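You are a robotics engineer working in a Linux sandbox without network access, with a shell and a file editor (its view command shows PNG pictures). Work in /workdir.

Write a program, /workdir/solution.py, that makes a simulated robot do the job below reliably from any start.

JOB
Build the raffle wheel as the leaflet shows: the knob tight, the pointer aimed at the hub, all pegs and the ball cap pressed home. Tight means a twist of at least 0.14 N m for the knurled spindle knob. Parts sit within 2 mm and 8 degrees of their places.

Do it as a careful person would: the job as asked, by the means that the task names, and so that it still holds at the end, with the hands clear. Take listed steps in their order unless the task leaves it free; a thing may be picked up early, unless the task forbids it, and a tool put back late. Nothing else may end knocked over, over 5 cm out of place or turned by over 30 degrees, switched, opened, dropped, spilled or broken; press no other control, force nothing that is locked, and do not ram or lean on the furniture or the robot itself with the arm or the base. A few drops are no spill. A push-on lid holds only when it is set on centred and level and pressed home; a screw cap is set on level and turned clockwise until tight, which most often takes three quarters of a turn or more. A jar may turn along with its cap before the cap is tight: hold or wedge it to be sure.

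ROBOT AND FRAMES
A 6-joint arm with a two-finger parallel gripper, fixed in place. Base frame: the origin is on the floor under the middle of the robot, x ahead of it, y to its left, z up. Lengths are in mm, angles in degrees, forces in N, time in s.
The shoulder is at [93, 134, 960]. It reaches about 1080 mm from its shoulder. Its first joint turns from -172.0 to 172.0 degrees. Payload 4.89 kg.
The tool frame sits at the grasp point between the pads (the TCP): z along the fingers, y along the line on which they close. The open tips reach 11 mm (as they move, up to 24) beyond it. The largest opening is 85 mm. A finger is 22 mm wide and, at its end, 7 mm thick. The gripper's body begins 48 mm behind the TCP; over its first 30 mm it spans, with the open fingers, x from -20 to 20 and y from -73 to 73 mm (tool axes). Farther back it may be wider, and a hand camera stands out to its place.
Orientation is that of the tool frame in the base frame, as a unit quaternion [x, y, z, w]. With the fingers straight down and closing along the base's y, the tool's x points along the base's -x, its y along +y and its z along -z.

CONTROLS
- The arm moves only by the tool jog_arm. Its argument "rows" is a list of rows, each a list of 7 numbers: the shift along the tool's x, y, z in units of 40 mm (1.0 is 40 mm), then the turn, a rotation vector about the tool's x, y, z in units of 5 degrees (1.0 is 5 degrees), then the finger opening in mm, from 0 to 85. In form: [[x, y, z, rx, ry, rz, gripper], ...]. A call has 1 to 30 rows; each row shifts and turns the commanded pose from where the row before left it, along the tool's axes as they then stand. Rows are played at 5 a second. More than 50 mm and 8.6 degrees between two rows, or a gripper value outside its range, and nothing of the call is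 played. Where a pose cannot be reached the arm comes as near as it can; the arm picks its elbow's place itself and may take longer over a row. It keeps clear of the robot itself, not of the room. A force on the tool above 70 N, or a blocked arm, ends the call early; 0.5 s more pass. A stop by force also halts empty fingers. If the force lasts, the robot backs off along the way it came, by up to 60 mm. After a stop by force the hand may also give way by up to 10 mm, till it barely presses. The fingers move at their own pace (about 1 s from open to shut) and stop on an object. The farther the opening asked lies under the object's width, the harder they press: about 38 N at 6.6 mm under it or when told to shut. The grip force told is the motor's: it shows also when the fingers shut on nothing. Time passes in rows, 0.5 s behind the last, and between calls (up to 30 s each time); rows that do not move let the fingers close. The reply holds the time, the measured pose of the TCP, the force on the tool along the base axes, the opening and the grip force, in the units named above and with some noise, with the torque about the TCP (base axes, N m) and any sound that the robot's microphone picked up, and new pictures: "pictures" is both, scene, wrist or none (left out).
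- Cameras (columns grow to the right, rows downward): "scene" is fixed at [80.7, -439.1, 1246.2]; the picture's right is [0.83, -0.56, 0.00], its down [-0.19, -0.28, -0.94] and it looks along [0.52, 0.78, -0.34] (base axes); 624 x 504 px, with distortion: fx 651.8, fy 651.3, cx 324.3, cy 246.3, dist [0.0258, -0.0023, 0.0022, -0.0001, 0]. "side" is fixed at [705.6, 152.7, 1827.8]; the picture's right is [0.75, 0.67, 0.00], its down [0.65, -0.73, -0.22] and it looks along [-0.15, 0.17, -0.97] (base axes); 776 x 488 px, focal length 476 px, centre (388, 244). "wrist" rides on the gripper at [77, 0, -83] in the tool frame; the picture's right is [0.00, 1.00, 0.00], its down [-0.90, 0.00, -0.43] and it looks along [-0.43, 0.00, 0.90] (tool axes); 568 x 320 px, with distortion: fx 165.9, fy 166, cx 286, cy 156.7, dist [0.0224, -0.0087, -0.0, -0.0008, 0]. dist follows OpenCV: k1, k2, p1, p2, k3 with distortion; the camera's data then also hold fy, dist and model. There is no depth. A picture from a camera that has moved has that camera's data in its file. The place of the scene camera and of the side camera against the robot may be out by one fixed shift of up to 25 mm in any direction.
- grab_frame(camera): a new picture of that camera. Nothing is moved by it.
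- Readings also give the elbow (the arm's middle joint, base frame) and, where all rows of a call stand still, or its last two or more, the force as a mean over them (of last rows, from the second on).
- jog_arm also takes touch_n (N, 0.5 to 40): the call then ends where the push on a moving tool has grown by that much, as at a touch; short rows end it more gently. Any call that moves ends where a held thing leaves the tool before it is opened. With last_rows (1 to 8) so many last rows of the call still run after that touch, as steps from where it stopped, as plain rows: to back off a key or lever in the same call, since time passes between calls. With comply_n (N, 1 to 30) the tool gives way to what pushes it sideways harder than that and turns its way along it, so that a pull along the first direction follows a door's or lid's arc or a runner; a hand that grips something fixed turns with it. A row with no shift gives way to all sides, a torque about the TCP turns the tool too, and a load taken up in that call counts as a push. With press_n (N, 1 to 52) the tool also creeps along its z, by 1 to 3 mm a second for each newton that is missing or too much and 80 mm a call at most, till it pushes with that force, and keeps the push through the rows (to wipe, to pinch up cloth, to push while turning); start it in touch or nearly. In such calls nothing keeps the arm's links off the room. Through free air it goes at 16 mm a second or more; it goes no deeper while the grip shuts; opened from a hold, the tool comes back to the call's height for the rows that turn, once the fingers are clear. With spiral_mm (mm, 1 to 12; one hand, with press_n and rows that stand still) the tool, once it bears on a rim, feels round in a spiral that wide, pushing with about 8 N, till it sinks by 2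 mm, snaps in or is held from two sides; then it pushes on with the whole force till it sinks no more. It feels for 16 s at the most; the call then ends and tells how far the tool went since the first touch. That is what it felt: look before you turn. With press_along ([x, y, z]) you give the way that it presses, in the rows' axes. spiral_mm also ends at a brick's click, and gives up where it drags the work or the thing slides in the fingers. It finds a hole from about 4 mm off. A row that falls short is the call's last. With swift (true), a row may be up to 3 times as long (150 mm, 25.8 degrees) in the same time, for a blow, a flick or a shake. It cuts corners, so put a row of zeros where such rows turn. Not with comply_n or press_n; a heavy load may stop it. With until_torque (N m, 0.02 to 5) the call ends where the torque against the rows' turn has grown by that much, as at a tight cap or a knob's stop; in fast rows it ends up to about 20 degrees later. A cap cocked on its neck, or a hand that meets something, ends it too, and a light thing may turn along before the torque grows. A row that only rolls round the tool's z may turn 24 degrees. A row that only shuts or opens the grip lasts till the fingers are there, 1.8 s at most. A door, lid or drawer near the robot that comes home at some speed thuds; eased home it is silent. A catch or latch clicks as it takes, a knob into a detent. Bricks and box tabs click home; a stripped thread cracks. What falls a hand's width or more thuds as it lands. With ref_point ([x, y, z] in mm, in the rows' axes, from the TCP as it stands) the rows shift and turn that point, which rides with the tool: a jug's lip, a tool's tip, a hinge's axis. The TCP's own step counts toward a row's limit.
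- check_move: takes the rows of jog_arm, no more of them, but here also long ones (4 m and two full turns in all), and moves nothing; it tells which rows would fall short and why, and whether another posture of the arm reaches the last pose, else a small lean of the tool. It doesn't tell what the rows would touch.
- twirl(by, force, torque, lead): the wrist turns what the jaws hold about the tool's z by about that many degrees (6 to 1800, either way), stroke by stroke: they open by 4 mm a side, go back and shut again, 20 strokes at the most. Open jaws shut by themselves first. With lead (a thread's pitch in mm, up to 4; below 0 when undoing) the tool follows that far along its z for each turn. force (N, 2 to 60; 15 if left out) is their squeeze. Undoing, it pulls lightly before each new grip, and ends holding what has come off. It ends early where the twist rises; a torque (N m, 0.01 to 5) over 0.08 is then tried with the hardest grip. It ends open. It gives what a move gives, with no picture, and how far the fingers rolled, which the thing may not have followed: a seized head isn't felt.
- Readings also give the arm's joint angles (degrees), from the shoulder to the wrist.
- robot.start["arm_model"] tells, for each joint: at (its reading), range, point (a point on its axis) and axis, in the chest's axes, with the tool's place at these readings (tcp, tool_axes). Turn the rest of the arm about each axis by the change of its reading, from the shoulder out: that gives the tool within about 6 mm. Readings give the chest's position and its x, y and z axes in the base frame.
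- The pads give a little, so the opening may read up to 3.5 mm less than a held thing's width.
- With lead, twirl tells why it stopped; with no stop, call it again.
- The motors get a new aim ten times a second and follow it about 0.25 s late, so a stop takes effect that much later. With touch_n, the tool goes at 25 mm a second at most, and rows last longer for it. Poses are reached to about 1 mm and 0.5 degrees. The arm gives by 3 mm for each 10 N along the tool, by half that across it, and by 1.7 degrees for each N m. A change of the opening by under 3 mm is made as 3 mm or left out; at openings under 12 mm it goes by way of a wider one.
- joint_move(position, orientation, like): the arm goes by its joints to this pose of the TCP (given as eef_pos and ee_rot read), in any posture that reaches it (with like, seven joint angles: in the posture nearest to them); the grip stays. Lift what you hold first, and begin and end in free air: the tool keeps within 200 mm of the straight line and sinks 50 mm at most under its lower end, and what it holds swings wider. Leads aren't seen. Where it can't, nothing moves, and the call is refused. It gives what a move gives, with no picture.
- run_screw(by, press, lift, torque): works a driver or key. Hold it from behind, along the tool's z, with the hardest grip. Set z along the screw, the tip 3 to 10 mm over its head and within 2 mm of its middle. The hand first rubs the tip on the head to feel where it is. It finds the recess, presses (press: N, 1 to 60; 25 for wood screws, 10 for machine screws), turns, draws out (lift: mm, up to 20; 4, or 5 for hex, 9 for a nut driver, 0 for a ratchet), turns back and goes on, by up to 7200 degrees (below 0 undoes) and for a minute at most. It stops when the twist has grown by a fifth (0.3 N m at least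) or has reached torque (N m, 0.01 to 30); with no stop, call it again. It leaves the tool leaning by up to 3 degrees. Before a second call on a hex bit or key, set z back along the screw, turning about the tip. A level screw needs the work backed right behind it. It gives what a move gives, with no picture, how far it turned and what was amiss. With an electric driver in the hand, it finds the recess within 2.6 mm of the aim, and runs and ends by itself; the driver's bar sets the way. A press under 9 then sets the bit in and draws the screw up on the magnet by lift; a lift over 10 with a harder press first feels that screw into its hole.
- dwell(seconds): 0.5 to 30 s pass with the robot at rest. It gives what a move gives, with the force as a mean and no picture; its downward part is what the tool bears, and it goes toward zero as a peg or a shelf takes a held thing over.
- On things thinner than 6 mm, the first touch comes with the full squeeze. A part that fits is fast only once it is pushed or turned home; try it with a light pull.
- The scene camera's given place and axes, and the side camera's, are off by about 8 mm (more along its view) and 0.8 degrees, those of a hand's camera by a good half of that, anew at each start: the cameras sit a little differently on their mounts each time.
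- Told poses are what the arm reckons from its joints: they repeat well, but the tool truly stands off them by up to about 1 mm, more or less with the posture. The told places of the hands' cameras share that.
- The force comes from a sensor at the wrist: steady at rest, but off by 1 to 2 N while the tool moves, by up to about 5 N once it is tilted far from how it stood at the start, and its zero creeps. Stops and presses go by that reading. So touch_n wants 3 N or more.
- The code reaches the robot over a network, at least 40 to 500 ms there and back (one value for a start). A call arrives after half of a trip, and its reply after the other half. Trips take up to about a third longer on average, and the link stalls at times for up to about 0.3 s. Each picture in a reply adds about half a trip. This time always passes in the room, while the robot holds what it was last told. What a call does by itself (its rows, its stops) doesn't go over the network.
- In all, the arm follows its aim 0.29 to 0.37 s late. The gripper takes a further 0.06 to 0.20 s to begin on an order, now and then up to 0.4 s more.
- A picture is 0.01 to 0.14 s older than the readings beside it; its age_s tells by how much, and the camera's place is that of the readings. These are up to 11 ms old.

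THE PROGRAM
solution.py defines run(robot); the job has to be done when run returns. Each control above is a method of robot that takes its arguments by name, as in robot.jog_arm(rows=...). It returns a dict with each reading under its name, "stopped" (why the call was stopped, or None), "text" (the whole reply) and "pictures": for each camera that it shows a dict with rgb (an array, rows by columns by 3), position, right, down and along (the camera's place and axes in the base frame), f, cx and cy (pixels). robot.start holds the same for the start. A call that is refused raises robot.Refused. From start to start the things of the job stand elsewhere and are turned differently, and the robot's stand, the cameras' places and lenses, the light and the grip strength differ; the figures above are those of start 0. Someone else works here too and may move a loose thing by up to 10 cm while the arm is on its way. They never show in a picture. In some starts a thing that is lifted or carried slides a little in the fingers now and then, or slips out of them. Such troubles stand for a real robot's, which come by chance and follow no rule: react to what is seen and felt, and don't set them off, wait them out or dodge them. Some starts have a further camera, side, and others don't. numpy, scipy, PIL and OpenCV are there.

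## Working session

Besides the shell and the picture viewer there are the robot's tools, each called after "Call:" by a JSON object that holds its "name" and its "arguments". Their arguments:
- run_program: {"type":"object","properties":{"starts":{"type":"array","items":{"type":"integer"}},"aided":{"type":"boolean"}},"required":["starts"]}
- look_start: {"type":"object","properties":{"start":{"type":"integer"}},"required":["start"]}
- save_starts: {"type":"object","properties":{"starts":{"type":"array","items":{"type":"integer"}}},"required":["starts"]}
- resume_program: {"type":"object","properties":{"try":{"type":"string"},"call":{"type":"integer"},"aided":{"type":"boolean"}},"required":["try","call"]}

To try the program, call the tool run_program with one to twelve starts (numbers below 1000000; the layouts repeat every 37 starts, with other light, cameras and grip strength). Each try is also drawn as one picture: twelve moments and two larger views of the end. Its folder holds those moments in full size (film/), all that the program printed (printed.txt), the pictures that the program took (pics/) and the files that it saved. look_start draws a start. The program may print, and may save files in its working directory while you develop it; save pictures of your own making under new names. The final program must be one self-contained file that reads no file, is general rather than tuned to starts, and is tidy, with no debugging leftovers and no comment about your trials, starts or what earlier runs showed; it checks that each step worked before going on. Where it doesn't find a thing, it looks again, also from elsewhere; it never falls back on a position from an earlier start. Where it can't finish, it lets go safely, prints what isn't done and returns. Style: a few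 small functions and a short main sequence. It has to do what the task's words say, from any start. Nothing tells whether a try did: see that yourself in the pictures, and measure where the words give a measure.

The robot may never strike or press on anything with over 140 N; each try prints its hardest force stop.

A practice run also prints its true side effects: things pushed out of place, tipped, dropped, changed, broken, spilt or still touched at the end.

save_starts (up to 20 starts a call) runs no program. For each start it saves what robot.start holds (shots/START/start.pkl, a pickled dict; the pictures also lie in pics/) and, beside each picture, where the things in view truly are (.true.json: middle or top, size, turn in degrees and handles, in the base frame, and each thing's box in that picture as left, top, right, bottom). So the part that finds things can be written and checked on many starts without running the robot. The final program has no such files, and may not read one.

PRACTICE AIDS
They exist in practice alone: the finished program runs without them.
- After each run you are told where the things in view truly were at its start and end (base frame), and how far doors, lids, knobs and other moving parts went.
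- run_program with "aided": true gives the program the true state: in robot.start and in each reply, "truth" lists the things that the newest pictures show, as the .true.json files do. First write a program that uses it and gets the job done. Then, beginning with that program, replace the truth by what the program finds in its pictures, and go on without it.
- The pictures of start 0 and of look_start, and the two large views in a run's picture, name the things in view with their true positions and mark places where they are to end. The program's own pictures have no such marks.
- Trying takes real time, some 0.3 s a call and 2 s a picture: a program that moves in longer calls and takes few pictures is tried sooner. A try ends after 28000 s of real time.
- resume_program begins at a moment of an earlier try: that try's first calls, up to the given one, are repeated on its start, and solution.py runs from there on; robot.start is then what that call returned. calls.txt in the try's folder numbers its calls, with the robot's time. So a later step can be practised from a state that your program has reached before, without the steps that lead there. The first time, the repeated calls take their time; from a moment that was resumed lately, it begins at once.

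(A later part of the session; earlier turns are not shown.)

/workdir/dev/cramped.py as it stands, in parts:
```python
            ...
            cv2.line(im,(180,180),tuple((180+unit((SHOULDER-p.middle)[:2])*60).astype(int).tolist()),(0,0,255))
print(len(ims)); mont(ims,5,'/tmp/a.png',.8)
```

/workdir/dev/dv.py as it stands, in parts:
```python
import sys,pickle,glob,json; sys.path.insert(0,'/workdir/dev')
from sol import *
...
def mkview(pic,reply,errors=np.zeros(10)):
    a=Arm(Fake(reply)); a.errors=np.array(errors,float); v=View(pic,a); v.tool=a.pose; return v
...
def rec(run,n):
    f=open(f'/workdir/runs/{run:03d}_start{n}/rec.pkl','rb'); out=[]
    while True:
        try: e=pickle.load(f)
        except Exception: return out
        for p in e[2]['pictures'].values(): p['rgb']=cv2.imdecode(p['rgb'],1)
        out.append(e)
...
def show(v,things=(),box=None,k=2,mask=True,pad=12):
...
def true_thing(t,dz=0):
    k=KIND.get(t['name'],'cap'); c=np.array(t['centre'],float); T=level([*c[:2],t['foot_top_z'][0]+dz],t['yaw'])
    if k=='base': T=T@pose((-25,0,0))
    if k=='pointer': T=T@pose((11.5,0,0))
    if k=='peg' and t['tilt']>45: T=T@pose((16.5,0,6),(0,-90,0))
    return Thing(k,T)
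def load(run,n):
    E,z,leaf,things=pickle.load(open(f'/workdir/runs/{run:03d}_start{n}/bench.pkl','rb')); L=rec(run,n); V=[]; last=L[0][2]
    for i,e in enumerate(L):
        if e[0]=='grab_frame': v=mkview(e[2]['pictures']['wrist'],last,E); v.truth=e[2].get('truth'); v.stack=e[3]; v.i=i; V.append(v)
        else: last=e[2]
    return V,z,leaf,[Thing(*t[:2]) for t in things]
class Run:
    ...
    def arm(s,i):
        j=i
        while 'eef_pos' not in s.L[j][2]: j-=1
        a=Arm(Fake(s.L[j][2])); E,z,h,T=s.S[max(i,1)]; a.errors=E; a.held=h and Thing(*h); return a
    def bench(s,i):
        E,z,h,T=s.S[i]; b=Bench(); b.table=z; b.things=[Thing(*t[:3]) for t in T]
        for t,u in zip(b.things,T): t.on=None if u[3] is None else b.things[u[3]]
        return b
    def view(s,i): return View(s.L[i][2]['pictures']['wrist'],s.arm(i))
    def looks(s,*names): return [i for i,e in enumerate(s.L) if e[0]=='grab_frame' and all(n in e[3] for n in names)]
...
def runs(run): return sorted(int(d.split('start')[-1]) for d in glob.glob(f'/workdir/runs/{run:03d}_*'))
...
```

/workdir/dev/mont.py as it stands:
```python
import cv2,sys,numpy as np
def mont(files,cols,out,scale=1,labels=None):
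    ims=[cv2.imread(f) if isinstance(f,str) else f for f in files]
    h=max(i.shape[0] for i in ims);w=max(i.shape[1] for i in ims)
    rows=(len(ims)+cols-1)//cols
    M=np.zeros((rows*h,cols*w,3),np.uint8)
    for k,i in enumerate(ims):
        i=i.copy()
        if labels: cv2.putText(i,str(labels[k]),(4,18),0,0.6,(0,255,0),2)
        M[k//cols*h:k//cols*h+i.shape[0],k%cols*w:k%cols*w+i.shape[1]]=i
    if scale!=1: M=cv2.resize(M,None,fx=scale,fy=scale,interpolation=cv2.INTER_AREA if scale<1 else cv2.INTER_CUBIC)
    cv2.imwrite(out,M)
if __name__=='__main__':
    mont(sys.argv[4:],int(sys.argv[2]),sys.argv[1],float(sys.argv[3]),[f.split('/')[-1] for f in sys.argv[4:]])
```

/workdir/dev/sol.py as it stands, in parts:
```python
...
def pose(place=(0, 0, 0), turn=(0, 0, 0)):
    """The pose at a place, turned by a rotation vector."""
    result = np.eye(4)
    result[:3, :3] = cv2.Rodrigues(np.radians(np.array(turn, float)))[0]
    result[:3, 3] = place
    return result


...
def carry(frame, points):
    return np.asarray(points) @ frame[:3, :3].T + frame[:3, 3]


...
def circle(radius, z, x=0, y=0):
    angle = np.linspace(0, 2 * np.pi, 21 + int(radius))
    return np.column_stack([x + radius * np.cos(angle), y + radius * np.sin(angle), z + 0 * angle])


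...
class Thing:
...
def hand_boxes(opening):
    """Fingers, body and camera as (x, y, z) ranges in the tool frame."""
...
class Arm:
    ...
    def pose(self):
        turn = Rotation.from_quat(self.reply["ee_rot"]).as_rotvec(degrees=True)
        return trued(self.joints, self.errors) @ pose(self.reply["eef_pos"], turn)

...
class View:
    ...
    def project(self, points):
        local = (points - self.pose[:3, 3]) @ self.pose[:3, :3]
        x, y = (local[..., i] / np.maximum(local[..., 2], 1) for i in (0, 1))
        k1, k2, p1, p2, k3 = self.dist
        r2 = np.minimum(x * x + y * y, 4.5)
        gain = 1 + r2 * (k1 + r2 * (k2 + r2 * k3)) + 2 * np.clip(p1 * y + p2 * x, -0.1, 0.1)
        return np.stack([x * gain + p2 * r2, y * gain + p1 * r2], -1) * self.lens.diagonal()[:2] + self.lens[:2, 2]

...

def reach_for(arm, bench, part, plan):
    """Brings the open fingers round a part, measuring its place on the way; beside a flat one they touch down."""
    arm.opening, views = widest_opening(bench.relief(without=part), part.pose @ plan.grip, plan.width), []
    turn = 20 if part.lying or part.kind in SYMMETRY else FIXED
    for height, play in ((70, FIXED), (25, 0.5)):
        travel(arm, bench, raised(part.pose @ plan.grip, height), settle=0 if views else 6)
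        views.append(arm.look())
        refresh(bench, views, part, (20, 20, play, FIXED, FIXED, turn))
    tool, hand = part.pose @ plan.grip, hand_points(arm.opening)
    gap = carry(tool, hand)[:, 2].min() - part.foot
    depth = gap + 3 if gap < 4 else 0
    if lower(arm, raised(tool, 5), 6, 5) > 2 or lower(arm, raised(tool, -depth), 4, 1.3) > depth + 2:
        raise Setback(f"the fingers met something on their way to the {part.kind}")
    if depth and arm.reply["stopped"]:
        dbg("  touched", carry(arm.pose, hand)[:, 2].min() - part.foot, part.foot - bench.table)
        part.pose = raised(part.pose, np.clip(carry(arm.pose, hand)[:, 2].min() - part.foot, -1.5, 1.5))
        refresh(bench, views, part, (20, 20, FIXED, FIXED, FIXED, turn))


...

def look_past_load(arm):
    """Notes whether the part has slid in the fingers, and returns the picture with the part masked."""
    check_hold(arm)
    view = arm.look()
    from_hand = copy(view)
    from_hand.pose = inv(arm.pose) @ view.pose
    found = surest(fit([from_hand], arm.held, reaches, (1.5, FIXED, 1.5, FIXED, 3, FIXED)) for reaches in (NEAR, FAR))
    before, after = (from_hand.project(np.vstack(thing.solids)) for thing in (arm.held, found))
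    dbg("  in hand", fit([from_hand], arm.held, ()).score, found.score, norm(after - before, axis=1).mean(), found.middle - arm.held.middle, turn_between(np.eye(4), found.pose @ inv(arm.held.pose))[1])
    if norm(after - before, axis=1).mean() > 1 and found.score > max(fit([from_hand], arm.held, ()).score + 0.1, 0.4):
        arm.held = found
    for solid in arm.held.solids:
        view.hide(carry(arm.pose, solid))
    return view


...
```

```bash
cd /workdir; cut -d']' -f2- runs/016_start117/dbg.txt | sed 's/  */ /g'
```

```text
 in hand 0.22 0.29 0.91 [-0.47 -0. -0.57] -1.47
 refresh wheel 0.85 [ 0.12 -0.13 -0. ] [-0. -0. 0.04]
 OFFSET -1 0 [-1.6 0.27 0.04]
 [-1.51 0.22 -2.66] [ 0.21 -0.24 0.8 ] [0.02 0.03 0.03] 791.0 0 
 [-1.33 -0.08 -3.79] [ 0.26 -0.15 1.3 ] [-0.02 0.01 0. ] 791.0 0 
 [-1.38 -0.16 -4.19] [ 0.57 -0.22 2.7 ] [ 0.01 -0.04 0.03] 790.0 0 
 [-1.45 -0.16 -4.15] [ 0.81 -0.01 7.2 ] [ 0.03 -0.14 0.05] 790.0 1 
 in hand 0.24 0.29 0.54 [-0.29 -0. -0.33] -0.61
 refresh wheel 0.85 [-0.55 0.11 -0. ] [-0. -0. 0.36]
 OFFSET 0 0 [ 0.07 -0.3 1.01]
 [ 0.29 -0.29 -2.27] [-0.16 0.33 0. ] [-0.03 -0.1 -0.04] 792.0 1 
 [-0. 0.01 -3.57] [-0.14 -0.03 0.4 ] [ 0. -0.04 0.01] 791.0 1 
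 [-0.01 -0.15 -3.94] [0.6 0.23 2.8 ] [-0. -0.04 -0.02] 790.0 1 
 [-0.11 -0.52 -4.18] [0.92 0.38 6.8 ] [ 0.01 -0.16 0. ] 790.0 1 
 in hand 0.24 0.37 1.31 [-0.65 -0. -0.86] -2.28
 refresh wheel 0.86 [0.62 0.08 0. ] [-0. -0. 0.26]
 OFFSET 0.6 0 [ 0.67 -0.25 1.01]
 [ 0.83 0.01 -1.99] [ 0.17 -0.1 0.3 ] [-0.03 -0.05 -0.01] 792.0 1 
 [ 0.83 0.02 -3.49] [-0.53 -0.5 0.1 ] [ 0.01 -0.09 0.05] 791.0 1 
 [ 0.57 0.17 -4.3 ] [ 0.21 -0.24 0.5 ] [-0.01 -0.14 0.01] 790.0 1 
 [ 0.61 0.13 -4.35] [ 0.16 -0.33 2.9 ] [-0.01 -0.19 0.04] 790.0 1 
 [ 0.93 -0.5 -4.99] [ 0.65 -0.27 6.2 ] [ 0.01 -0.29 0.04] 790.0 1 
 in hand 0.22 0.3 0.86 [-0.46 -0. -0.52] -1.11
 refresh wheel 0.85 [-0.23 -0.17 -0. ] [ 0. 0. -0.2]
 OFFSET 1.2 0 [1.43 0.08 1.36]
 [ 1.37 0. -1.45] [ 0.21 -0.24 0.1 ] [ 0.03 -0.01 0.05] 793.0 0 
 [ 1.21 0.11 -2.44] [ 0.22 -0.02 0.3 ] [ 0.02 -0.04 0.01] 792.0 0 
 [ 0.99 0.12 -4.04] [-0.14 -0.03 0.5 ] [ 0.02 -0.03 0.02] 790.0 0 
 [ 1.27 -0.07 -4.5 ] [ 0.48 -0.17 1.6 ] [ 0. -0.06 0.01] 790.0 0 
 [ 1.61 0.57 -5.04] [ 0.29 -0.29 4.5 ] [ 0.02 -0.13 0.03] 789.0 0 
 [ 1.54 0.27 -5.34] [ 0.46 -0.39 7.3 ] [ 0.06 -0.22 0.08] 789.0 1 
 in hand 0.17 0.29 1.05 [-0.6 -0. -0.59] -1.21
 refresh wheel 0.84 [0.04 0.11 0. ] [ 0. -0. 0.01]
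 OFFSET 1.8 0 [ 2.48 -0.05 1.01]
 [ 2.38 -0.22 -2.1 ] [-0.26 -0.43 -0.1 ] [ 0.03 -0.11 0.04] 792.0 1 
 [ 2.26 -0.03 -3.5 ] [-0.24 -0.21 0.4 ] [ 0.03 -0.04 0.01] 791.0 1 
 [ 2.12 -0.06 -4.3 ] [-0.1 -0.17 0.7 ] [ 0. -0.07 -0.02] 790.0 1 
 [ 1.92 -0.04 -4.59] [-0.53 0.08 2.4 ] [ 0.02 -0.12 -0.01] 790.0 1 
 [ 1.48 -0.3 -5.77] [-0.41 0.48 3.8 ] [ 0. -0.09 -0.05] 789.0 1 
 [ 1.55 -0.57 -6.17] [-1.96 0.82 5.2 ] [ 0.01 -0.14 -0.02] 788.0 1 
 in hand 0.17 0.32 1.42 [-0.76 -0. -0.85] -1.89
 refresh wheel 0.84 [-0.05 -0.03 -0. ] [ 0. 0. -0.16]
 OFFSET 2.4 0 [ 2.29 -0.55 0.19]
 [ 2.29 -0.54 -2.11] [-0.14 -0.03 0.3 ] [-0. -0.07 0.01] 792.0 1 
 [ 2.21 -0.49 -3.11] [-0.14 0.55 0.3 ] [-0.02 -0.05 -0.04] 791.0 1 
 [ 1.85 -0.55 -4.69] [-0.19 0.46 1.9 ] [-0.03 -0.09 -0.04] 790.0 1 
 [ 1.8 -0.59 -4.82] [-1.99 0.95 3.6 ] [ 0. -0.06 -0.02] 790.0 1 
 [ 1.81 -0.8 -4.95] [-1.79 1.3 6.7 ] [-0.01 -0.1 -0.03] 790.0 1 
 in hand 0.21 0.3 1.0 [-0.52 -0. -0.63] -1.62
 refresh wheel 0.85 [-0.18 0.15 0. ] [-0. -0. 0.04]
 OFFSET 3 0 [3.16 0.43 0.85]
 [ 3.15 0.21 -2.05] [0.69 0.17 0.9 ] [ 0. 0.08 -0.02] 792.0 1 
 [ 2.98 0.31 -3.55] [-0.36 -0.02 1. ] [0.01 0.05 0. ] 791.0 1 
 [ 2.95 0.4 -3.92] [ 0.28 -0.51 3.2 ] [0.04 0.01 0.07] 790.0 1 
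 [ 2.93 0.05 -3.93] [ 0.84 -0.15 7.4 ] [ 0.02 -0.1 0.04] 790.0 1 
 in hand 0.17 0.35 1.09 [-0.59 -0. -0.65] -1.46
 refresh wheel 0.85 [-0.1 -0.18 -0. ] [-0. -0. 0.21]
 OFFSET 4 0 [4.26 0.17 1.15]
 [ 4.3 0.04 -1.85] [0.68 0.76 0.5 ] [-0.03 0.05 -0.08] 792.0 1 
 [ 4.13 0.14 -2.95] [0.77 0.12 0.2 ] [ 0.01 0.06 -0.01] 791.0 1 
 [ 4.27 0.18 -3.55] [ 0.45 -0.03 0.8 ] [0.02 0.06 0.01] 791.0 1 
 [ 4.21 0.11 -3.7 ] [ 1.03 -0.03 3.2 ] [0.03 0.01 0.02] 790.0 1 
 [ 4.1 -0.28 -3.9 ] [-0.96 0.92 7.3 ] [ 0.04 -0.05 0.02] 790.0 1 
 in hand 0.14 0.28 0.75 [-0.49 -0. -0.32] -0.03
 refresh wheel 0.84 [ 0.2 -0.13 -0. ] [-0. -0. 0.25]
 OFFSET 1.6 -2 [ 1.57 -2.03 0.61]
 [ 1.61 -1.94 -2.21] [-0.03 -0.45 0.5 ] [0.04 0.01 0.06] 792.0 1 
 [ 1.61 -1.94 -3.01] [-0.26 -0.43 0.2 ] [ 0.05 -0.05 0.07] 791.0 1 
 [ 1.37 -1.83 -4.26] [-0.34 -0.38 1.8 ] [ 0.04 -0.03 0.06] 790.0 1 
 [ 1.24 -1.86 -4.57] [-0.15 -0.26 3. ] [ 0.04 -0.03 0.05] 790.0 1 
 [ 1.22 -1.95 -5.75] [ 0.09 -0.05 4. ] [ 0.03 -0.11 0.03] 789.0 1 
 [ 1.06 -2.14 -6.23] [ 0.48 -0.17 6.2 ] [ 0.05 -0.05 0.05] 788.0 1 
 in hand 0.2 0.29 0.78 [-0.5 -0. -0.35] -0.16
 refresh wheel 0.84 [-0.18 0.19 -0. ] [-0. -0. 0.91]
 OFFSET 1.6 -1.4 [ 1.85 -1.42 0.81]
 [ 1.83 -1.5 -2.07] [ 0.38 -0.34 0.3 ] [ 0.03 -0.03 0.03] 792.0 0 
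 [ 1.66 -1.53 -3.09] [ 0.74 -0.32 0.9 ] [0.02 0.11 0.03] 791.0 0 
 [ 1.58 -1.48 -3.79] [ 0.67 -0.63 0.7 ] [0.05 0.05 0.08] 790.0 0 
 [ 1.59 -1.61 -4.71] [ 0.59 -0.58 3.1 ] [0.06 0. 0.07] 790.0 1 
 [ 1.47 -1.71 -5.41] [ 0.05 -0.5 4.3 ] [ 0.04 -0.03 0.05] 789.0 1 
 [ 1.07 -1.97 -6.18] [ 0.86 -0.51 5.5 ] [ 0.05 -0.05 0.06] 788.0 1 
 in hand 0.17 0.25 0.89 [-0.53 -0. -0.46] -0.7
 refresh wheel 0.84 [-0.02 -0.27 -0. ] [-0. -0. 0.17]
 OFFSET 1.6 -0.7 [ 1.45 -0.8 1.28]
 [ 1.47 -0.58 -1.62] [0.48 0.41 0.3 ] [-0.02 0.02 -0.06] 793.0 1 
 [ 1.33 -0.61 -3.22] [0.08 0.53 0.6 ] [-0.04 0.03 -0.09] 791.0 1 
 [ 1.47 -0.57 -4.12] [0.58 0.59 0.7 ] [-0.04 0.05 -0.11] 790.0 1 
 [ 1.18 -0.91 -4.89] [0.7 0.4 2.9] [-0.02 -0.02 -0.08] 790.0 1 
 [ 1.53 -1.13 -5.74] [0.75 0.48 3.8 ] [-0.06 -0.09 -0.09] 788.0 1 
 [ 1.32 -1.41 -6.43] [0.44 0.55 6. ] [-0.03 -0.05 -0.07] 788.0 1 
 in hand 0.13 0.27 1.14 [-0.64 -0. -0.64] -1.26
 refresh wheel 0.85 [ 0.03 0.24 -0. ] [ 0. 0. -0.14]
 OFFSET 1.6 0.7 [1.43 1.52 0.43]
 [ 1.34 1.57 -2.27] [-0.48 -0.41 0.5 ] [ 0.03 -0.03 0.06] 792.0 1 
 [ 1.21 1.79 -3.35] [-0.5 -0.05 0.3 ] [ 0.01 -0.04 0.02] 791.0 1 
 [ 1.12 1.46 -3.91] [-0.08 -0.53 1.7 ] [ 0.04 -0.06 0.06] 790.0 1 
 [ 1.05 1.42 -4.14] [ 0.39 -0.12 6.6 ] [ 0.05 -0.18 0.08] 790.0 1 
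 in hand 0.26 0.32 1.04 [-0.48 -0. -0.73] -2.0
 refresh wheel 0.85 [ 0.02 -0.02 -0. ] [-0. -0. 0.15]
 OFFSET 1.6 1.4 [1.4 1.25 0.5 ]
 [ 1.61 1.08 -2.47] [0.58 0.59 0.4 ] [-0.06 0.02 -0.08] 792.0 1 
 [ 1.41 1.32 -3.17] [0.34 0.96 0.4 ] [-0.07 -0. -0.1 ] 791.0 1 
 [ 1.31 0.88 -4.03] [0.48 1. 3. ] [-0.06 -0.09 -0.12] 790.0 1 
 [ 1.27 0.59 -4.27] [0.89 1.1 6.7 ] [-0.04 -0.19 -0.07] 790.0 1 
 in hand 0.21 0.33 0.85 [-0.4 -0. -0.58] -1.72
 refresh wheel 0.84 [0.1 0.23 0. ] [ 0. 0. -0.23]
 OFFSET 1.6 2 [0.95 2.63 0.38]
 [ 0.75 2.29 -2.13] [0.27 0.07 0.4 ] [ 0.01 -0.01 0.01] 792.0 1 
 [ 0.61 2.25 -3.03] [-0.03 0.14 0.1 ] [ 0.01 -0.06 0. ] 791.0 1 
 [ 0.59 2.23 -3.89] [0.1 0.75 2.5 ] [-0.05 -0.11 -0.08] 790.0 1 
 [ 0.6 1.99 -3.99] [0.46 0.77 6.3 ] [-0.03 -0.24 -0.04] 790.0 1 
```

```bash
cd /workdir
cat src/g_survey.py | sed -n '1,75p'; cat > /tmp/v4.py <<'E'
import sys; sys.path.insert(0,'/workdir/dev')
from dv import *
ims=[]
for n in (107,110,115,117):
    R=Run(15,n)
    I=[i for i in R.looks('look_past_load') if R.arm(i).held.kind=='peg']
    J=[i for i in R.looks('reach_for') if i<I[0]][-1]
    for i,box in ((J,[256,155,316,205]),(I[2],[256,155,316,205]),(R.looks()[3],[196,165,256,215]),(R.looks()[3],[316,165,376,215])):
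        v=R.view(i); a=R.arm(i); k=7; box=np.array(box)+np.tile(v.lens[:2,2]-(284,160),2).round()
        im=show(v,[Thing('peg',a.pose@a.held.pose)] if a.held else [],box=box,k=k,mask=False)
        for b in (hand_boxes(a.reply['width'])[0],hand_boxes(a.reply['width'])[4]):
            for p in v.project(carry(a.pose,list(product(*b)))): cv2.circle(im,tuple(((p-box[:2])*k).round().astype(int).tolist()),2,(0,0,255),-1)
        cv2.putText(im,f'{n}/{i} w{a.reply["width"]}',(5,15),0,.5,(0,0,255),1); ims.append(im)
    print(n,a.errors)
cv2.imwrite('/tmp/a.png',np.vstack([np.hstack(ims[k:k+4]) for k in range(0,len(ims),4)]))
E
python /tmp/v4.py
```

```text
# ---------------------------------------------------------------- looking round

def overview(arm, bench, bearing, radius):
    place = carry(level(SHOULDER * (1, 1, 0), bearing), (radius, 0, bench.table + LEAFLET_TOP + 40))
    travel(arm, bench, hand_pose(place, bearing + 90, -12))
    return arm.look()


def sweep(arm, bench, attempt):
    """Pictures from high up, along an arc over the base."""
    way = (bench.one("base").middle - SHOULDER)[:2]
    radius = np.clip(norm(way) - 50, 480, 700)
    bearings = heading(way) + np.degrees(np.linspace(-400, 400, 8) / radius) * (1 + 0.15 * (attempt % 3))
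    if heading(arm.pose[:3, 3] - SHOULDER) > heading(way):
        bearings = bearings[::-1]
    return [overview(arm, bench, bearing, radius) for bearing in bearings]


def locate(bench, views, kind, sure=0.45):
    """Finds the base, the wheel or the rack in the pictures and notes its place; tells whether it was found."""
    known = bench.all(kind)
    found = [fit(nearest_views(views, thing.middle), thing, FAR) for thing in known]
    if not found or found[0].score < 0.6:
        height = known[0].pose[2, 3] if known and known[0].on else bench.table
        others = [thing.solids[0] for thing in bench.things if thing.kind in LARGE[:LARGE.index(kind)]]
        found += find(views, kind, height, Relief(height, others), np.mean([view.pose[:3, 3] for view in views], 0), 750, 8)
    dbg(kind, np.array([t.score for t in found]))
    best = surest(found)
    if not best or best.score < sure:
        return False
    if known:
        bench.move(known[0], best.pose @ inv(known[0].pose))
    else:
        bench.things.append(best)
    return True


def locate_all(bench, views, kinds, sure=0.45):
    for kind in kinds:
        if not locate(bench, views, kind, sure):
            raise Setback(f"the {kind} was not found")


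def views_round(arm, bench, point, count):
    """Pictures of a point from sides as unlike as the arm can reach."""
    tools = viewpoints(arm, bench, point, 220) + viewpoints(arm, bench, point, 270)
    chosen = tools[:1]
    for _ in tools[1:count]:
        chosen.append(max(tools, key=lambda tool: min(norm(turn_between(tool, other)) + 100 * norm((tool - other)[:3, 2])
                                                      for other in chosen)))
    views = []
    for tool in sorted(chosen, key=lambda tool: -arm.joints[5] * postures(tool[None])[0][0, 5]):
        travel(arm, bench, tool)
        views.append(arm.look())
    return views or [look_at(arm, bench, point)]


def calibrate(arm, bench):
    """Measures the errors of camera and joints, and the table's height, from pictures of the lying wheel."""
    wheel, spread = bench.one("wheel"), np.repeat((40, 6, 2.5), (3, 3, 4))
    views = views_round(arm, bench, wheel.middle, 8)
    locate_all(bench, views[-1:], ["wheel"], sure=0.35)

    def motion(guess):
        return about(wheel.middle, np.r_[guess[10:13], 0, 0, guess[13]])

    def gaps(guess, matches):
        pixels = [misfit(view.correct(guess[:10]), matched, motion(guess)) for view, matched in zip(views, matches)]
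        return np.concatenate(pixels + 30 * [guess[:10] / spread])

    for reach in (7, 4, 2.5, 1.5, 1.2):
        matches = [match(view.correct(arm.errors), wheel, reach) for view in views]
        best = least_squares(gaps, np.r_[arm.errors, np.zeros(4)], loss="soft_l1", f_scale=reach / 6, args=[matches]).x
        arm.errors, wheel.pose = best[:10], motion(best) @ wheel.pose
    dbg("cal", arm.errors.round(2), wheel.pose[2, 3], [round(float(fit([view], wheel, ()).score), 2) for view in views])Traceback (most recent call last):
  File "/tmp/v4.py", line 10, in <module>
    im=show(v,[Thing('peg',a.pose@a.held.pose)] if a.held else [],box=box,k=k,mask=False)
  File "/workdir/dev/dv.py", line 26, in show
    if box=='auto':
       ^^^^^^^^^^^
ValueError: The truth value of an array with more than one element is ambiguous. Use a.any() or a.all()
```

View /tmp/a.png

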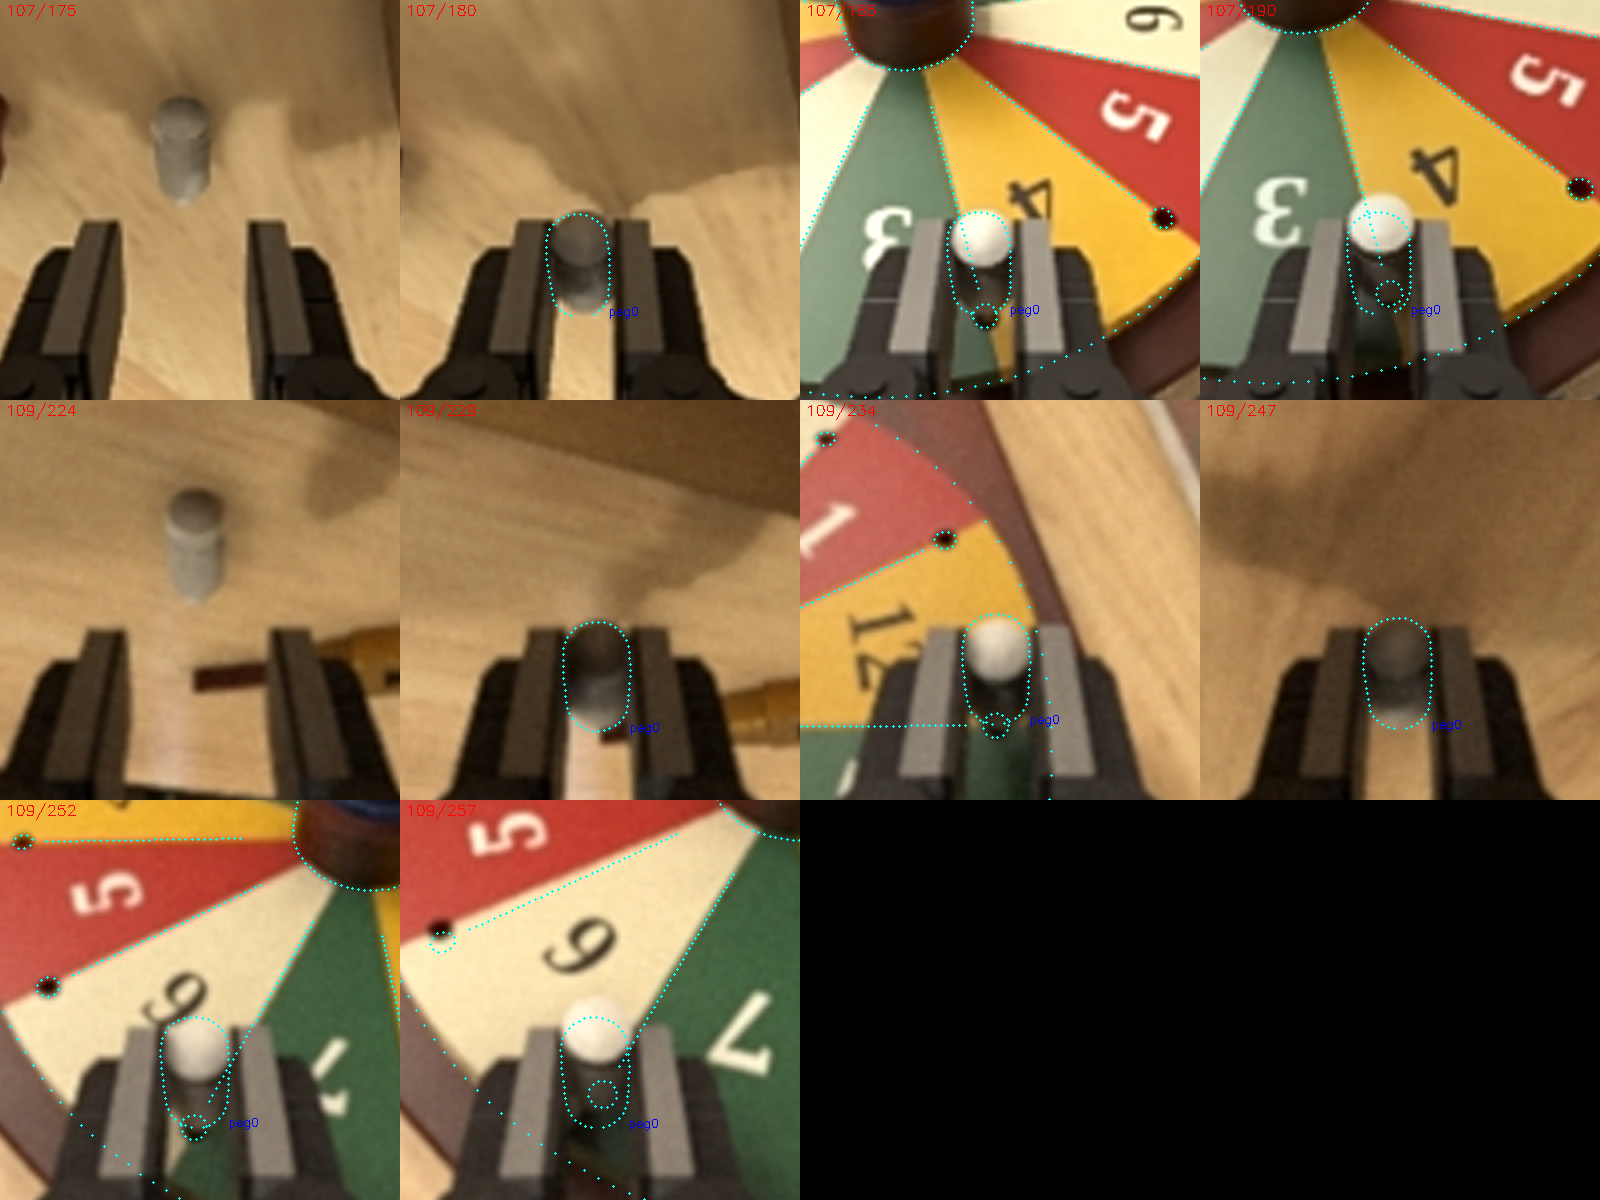

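```bash
cd /workdir && sed -i "s/if box=='auto':/if isinstance(box,str):/" dev/dv.py && python /tmp/v4.py && sed -n '76,95p' src/g_survey.py; grep cal runs/015_start111/dbg.txt | cut -c1-200
```

```text
107 [0. 0. 0. 0. 0. 0. 0. 0. 0. 0.]
110 [0. 0. 0. 0. 0. 0. 0. 0. 0. 0.]
115 [0. 0. 0. 0. 0. 0. 0. 0. 0. 0.]
117 [0. 0. 0. 0. 0. 0. 0. 0. 0. 0.]
    if fit(views, wheel, ()).score < 0.7:
        arm.errors = np.zeros(10)
        raise Setback("the pictures of the wheel do not agree")
    bench.table = bench.one("base").pose[2, 3] = wheel.pose[2, 3]


def get_bearings(arm, bench, attempt):
    """Finds base, wheel and leaflet, beginning where the scene camera looks, and calibrates the hand camera."""
    scene = arm.robot.start["pictures"]["scene"]
    eye, along = np.array(scene["position"]), np.array(scene["along"])
    aim = heading(eye + along * (bench.table - eye[2]) / along[2] - SHOULDER)
    bench.things = []
    if not any(locate(bench, [overview(arm, bench, aim + offset + 7 * attempt, 520)], "base")
               for offset in (0, 20, -20, 40, -40, 60, -60, 80, -80)):
        raise Setback("the base was not found")
    views = sweep(arm, bench, attempt)
    locate_all(bench, views, ("base", "wheel"), sure=0.2)
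    bench.leaflet = find_leaflet(views, bench.table)
    calibrate(arm, bench)

[34 45] cal [  2.62  -0.82 -11.11  -1.09  -0.27  -1.16  -2.7    1.69   0.    -0.09] 763.33 [0.11, 0.22, 0.12, 0.19, 0.26, 0.12, 0.63, 0.83]
[70 97] cal [  2.86  -1.91 -10.53  -1.3   -0.27  -1.06  -2.6    1.5   -0.09  -0.11] 763.07 [0.12, 0.22, 0.12, 0.2, 0.19, 0.12, 0.63, 0.83]
[106 153] cal [ 2.89 -2.92 -8.84 -1.38 -0.37 -0.77 -2.33  1.39  0.12 -0.23] 760.66 [0.11, 0.24, 0.12, 0.22, 0.18, 0.12, 0.63, 0.84]
[142 204] cal [ 1.71 -3.19 -9.07 -1.4  -0.12 -0.83 -1.84  1.21  0.2  -0.23] 758.18 [0.12, 0.23, 0.12, 0.15, 0.16, 0.12, 0.63, 0.82]
```

View /tmp/a.png

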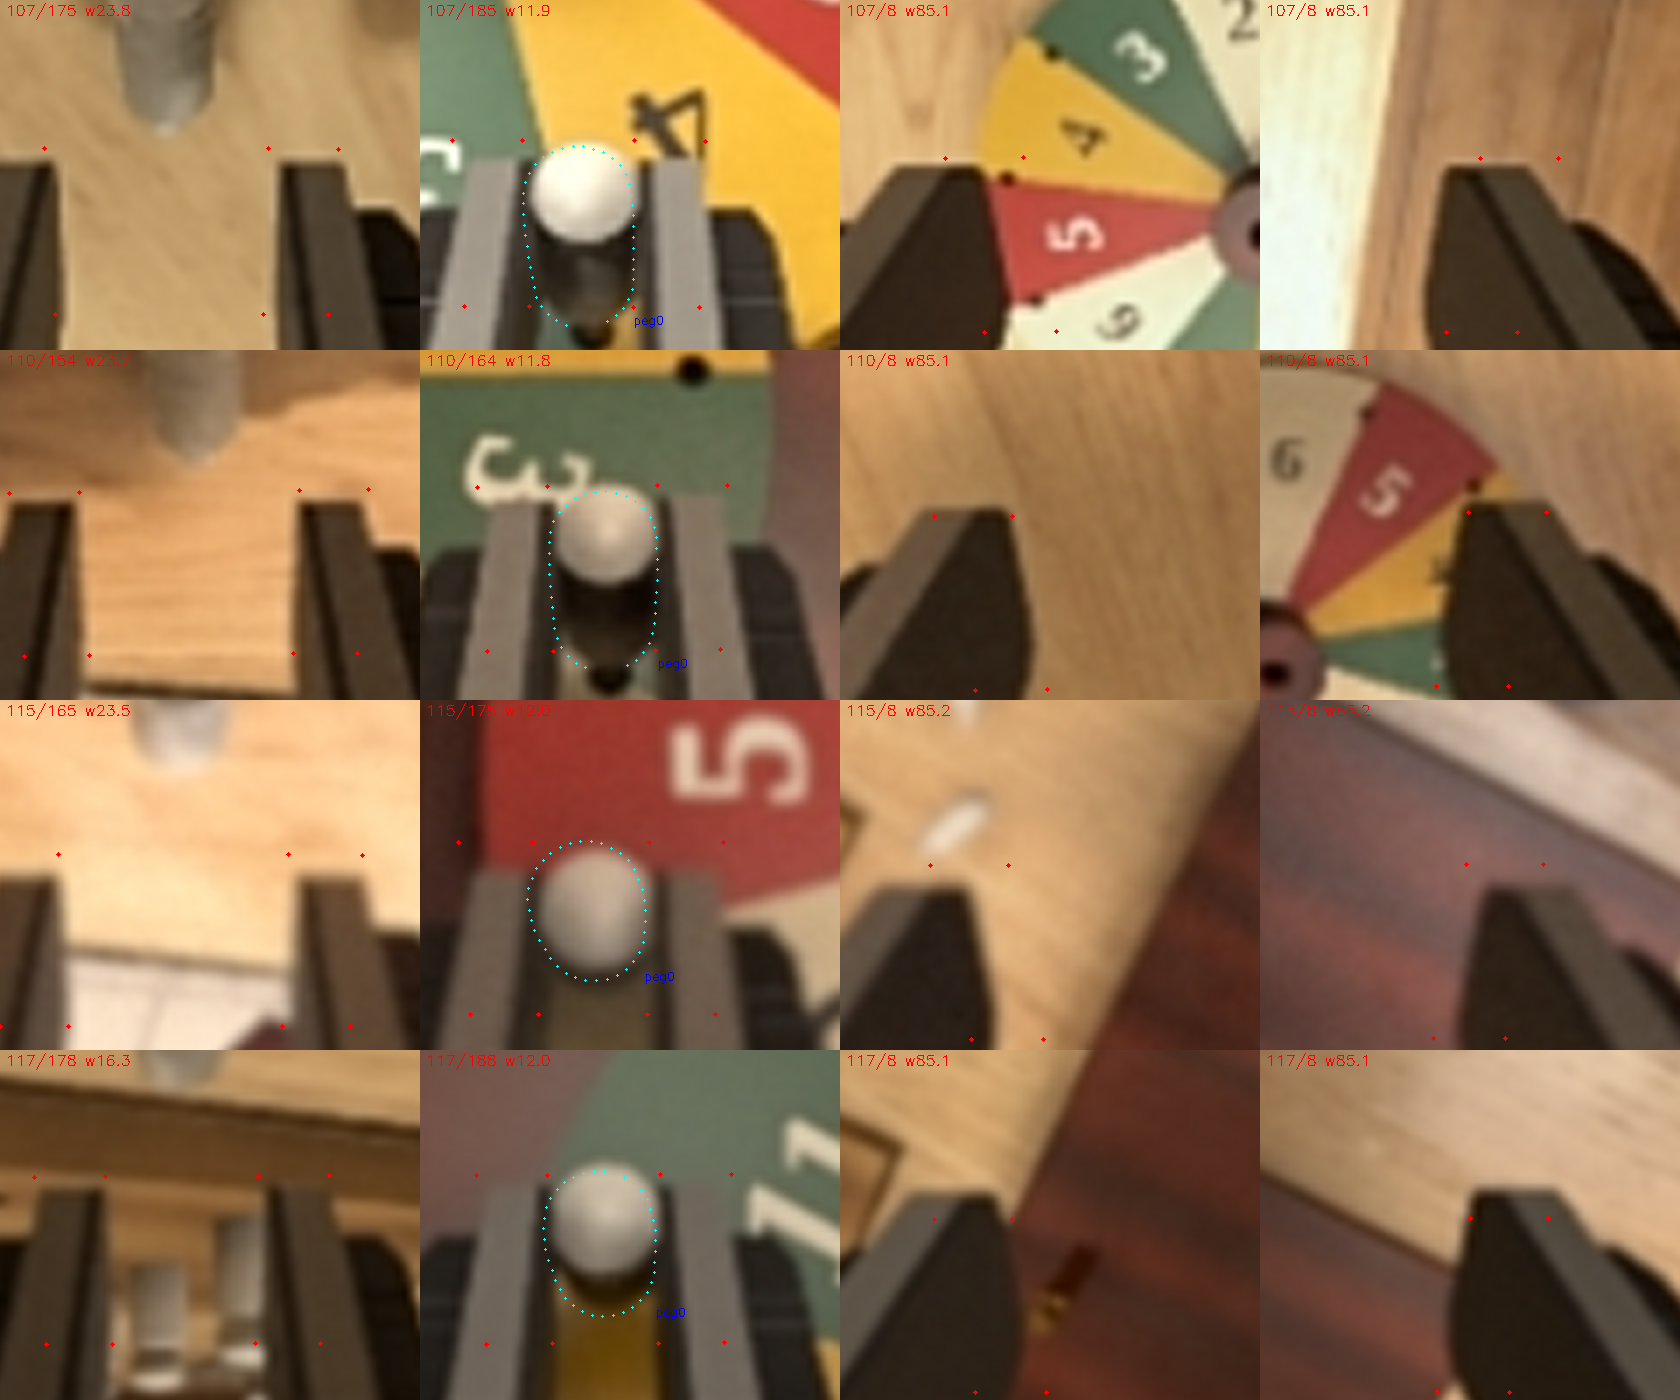

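```bash
cd /workdir && cat > /tmp/v5.py <<'E'
import sys; sys.path.insert(0,'/workdir/dev')
from dv import *
D={}
for run in (13,15):
  for n in runs(run):
    L=rec(run,n); V=[]; last=L[0][2]
    try: E,z,leaf,things=pickle.load(open(f'/workdir/runs/{run:03d}_start{n}/bench.pkl','rb'))
    except Exception: E=np.zeros(10); things=None
    sw=[]
    for i,e in enumerate(L):
        if e[0]=='grab_frame':
            if 'views_round' in e[3] and 'calibrate' in e[3]: V.append((e[2]['pictures']['wrist'],last))
            elif V: break
            else: sw.append((e[2]['pictures']['wrist'],last))
        else: last=e[2]
    if not V: continue
    tw=[t for e in L[:40] for t in e[2].get('truth',[]) if t['name']=='number wheel'][-1]
    D[n]=dict(V=V,sw=sw,E=E,wheel=true_thing(tw).pose)
    M=np.mean([inv(mkview(*v).tool)@mkview(*v).pose for v in V],0)
    print(n,len(V),E,M[:3,3],M[:3,2]*10,np.mean([v[1]['width'] for v in V]).round(2),round(z,2))
pickle.dump(D,open('/workdir/dev/calviews.pkl','wb'))
ims=[]
for n in list(D)[:16:2]:
    d=D[n]; vs=[mkview(*v,d['E']) for v in d['V']+d['sw']]; v=vs[0]; v.rgb=np.mean([u.rgb for u in vs],0); v.pose=np.mean([inv(u.tool)@u.pose for u in vs],0)
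    k=4; box=np.array([184,165,384,245])+np.tile(v.lens[:2,2]-(284,160),2).round(); im=show(v,box=box,k=k,mask=False)
    for b in (hand_boxes(85.1)[0],hand_boxes(85.1)[4]):
        for p in v.project(np.array(list(product(b[0],b[1],(b[2][1],b[2][1]-10,b[2][1]-19))))): cv2.circle(im,tuple(((p-box[:2])*k).round().astype(int).tolist()),1,(0,0,255),-1)
    ims.append(im)
cv2.imwrite('/tmp/a.png',np.vstack([np.hstack(ims[k:k+2]) for k in range(0,len(ims),2)]))
E
python /tmp/v5.py
```

```text
100 8 [-0.24  4.71 -3.11  0.39  0.06 -0.29 -0.12  0.07  0.06 -0.03] [ 76.66   0.05 -82.5 ] [-4.3  -0.    9.03] 85.2 750.24
102 8 [ 3.31  1.66  1.29  0.27  0.12 -0.13  0.05 -0.04 -0.02  0.08] [ 76.66  -0.07 -82.62] [-4.3   0.01  9.03] 85.0 749.78
103 8 [ 2.69  3.36 -2.9  -0.25 -0.34  0.13 -0.01  0.05 -0.1   0.03] [ 76.68   0.04 -82.44] [-4.31 -0.01  9.03] 85.2 749.96
104 8 [-1.2   5.35  2.3  -0.07  0.   -0.09 -0.1   0.07  0.06 -0.  ] [ 76.56  -0.03 -82.48] [-4.3  -0.    9.03] 85.1 750.21
105 1 [0. 0. 0. 0. 0. 0. 0. 0. 0. 0.] [ 76.37   0.45 -82.73] [-4.3  -0.04  9.03] 85.0 750.21
106 8 [-1.09 -0.23 -0.35  0.16  0.14 -0.29 -0.09  0.06  0.03  0.08] [ 76.8   -0.16 -82.48] [-4.31 -0.01  9.03] 85.2 751.54
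107 8 [ 3.93  1.7   1.12 -0.01 -0.28  0.04  0.04  0.    0.03  0.04] [ 76.53  -0.11 -82.54] [-4.3  -0.    9.03] 85.1 749.53
108 8 [ 3.78  2.66  7.01 -0.21 -0.52  0.01  0.06 -0.02  0.06 -0.04] [ 76.64   0.07 -82.71] [-4.31 -0.    9.03] 85.2 749.55
109 8 [ 0.91  1.52  9.49 -0.1  -0.31  0.51  0.09 -0.04 -0.06  0.03] [ 76.58   0.08 -82.84] [-4.3   0.    9.03] 85.1 749.59
110 8 [ 0.76  1.9   0.07 -0.39  0.24  0.46  0.07 -0.05  0.06  0.02] [ 76.63  -0.07 -82.58] [-4.3  -0.    9.03] 85.1 749.81
111 8 [0. 0. 0. 0. 0. 0. 0. 0. 0. 0.] [ 78.57   0.16 -81.61] [-4.31  0.    9.03] 85.2 749.81
112 8 [-0.61  0.89 -7.23 -0.87 -0.63 -0.27 -0.02 -0.03 -0.07  0.  ] [ 76.58   0.04 -82.68] [-4.3   0.    9.03] 85.3 750.08
113 8 [-0.43 -1.58 -4.01 -0.15  0.01 -0.23 -0.03  0.04  0.05 -0.06] [ 76.97   0.07 -82.43] [-4.31 -0.01  9.02] 85.3 749.76
114 8 [-0.89 -1.71  1.98  0.15  0.52 -0.2  -0.02 -0.08 -0.09  0.  ] [ 76.71  -0.34 -82.35] [-4.3   0.    9.03] 85.3 751.03
115 8 [ 2.46  0.89  6.56 -0.29 -0.33 -0.1  -0.05  0.04 -0.08  0.02] [ 76.96  -0.01 -82.4 ] [-4.31 -0.    9.03] 85.2 750.32
116 8 [ 2.03  2.04 -4.76  0.36  0.28  0.2   0.01 -0.05 -0.05  0.04] [ 76.7   -0.55 -82.41] [-4.3  -0.    9.03] 85.0 750.57
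117 8 [ 0.86  4.55  2.18  0.02  0.14  0.29  0.12 -0.04 -0.   -0.01] [ 76.78   0.03 -82.51] [-4.3  -0.    9.03] 85.1 749.66
```

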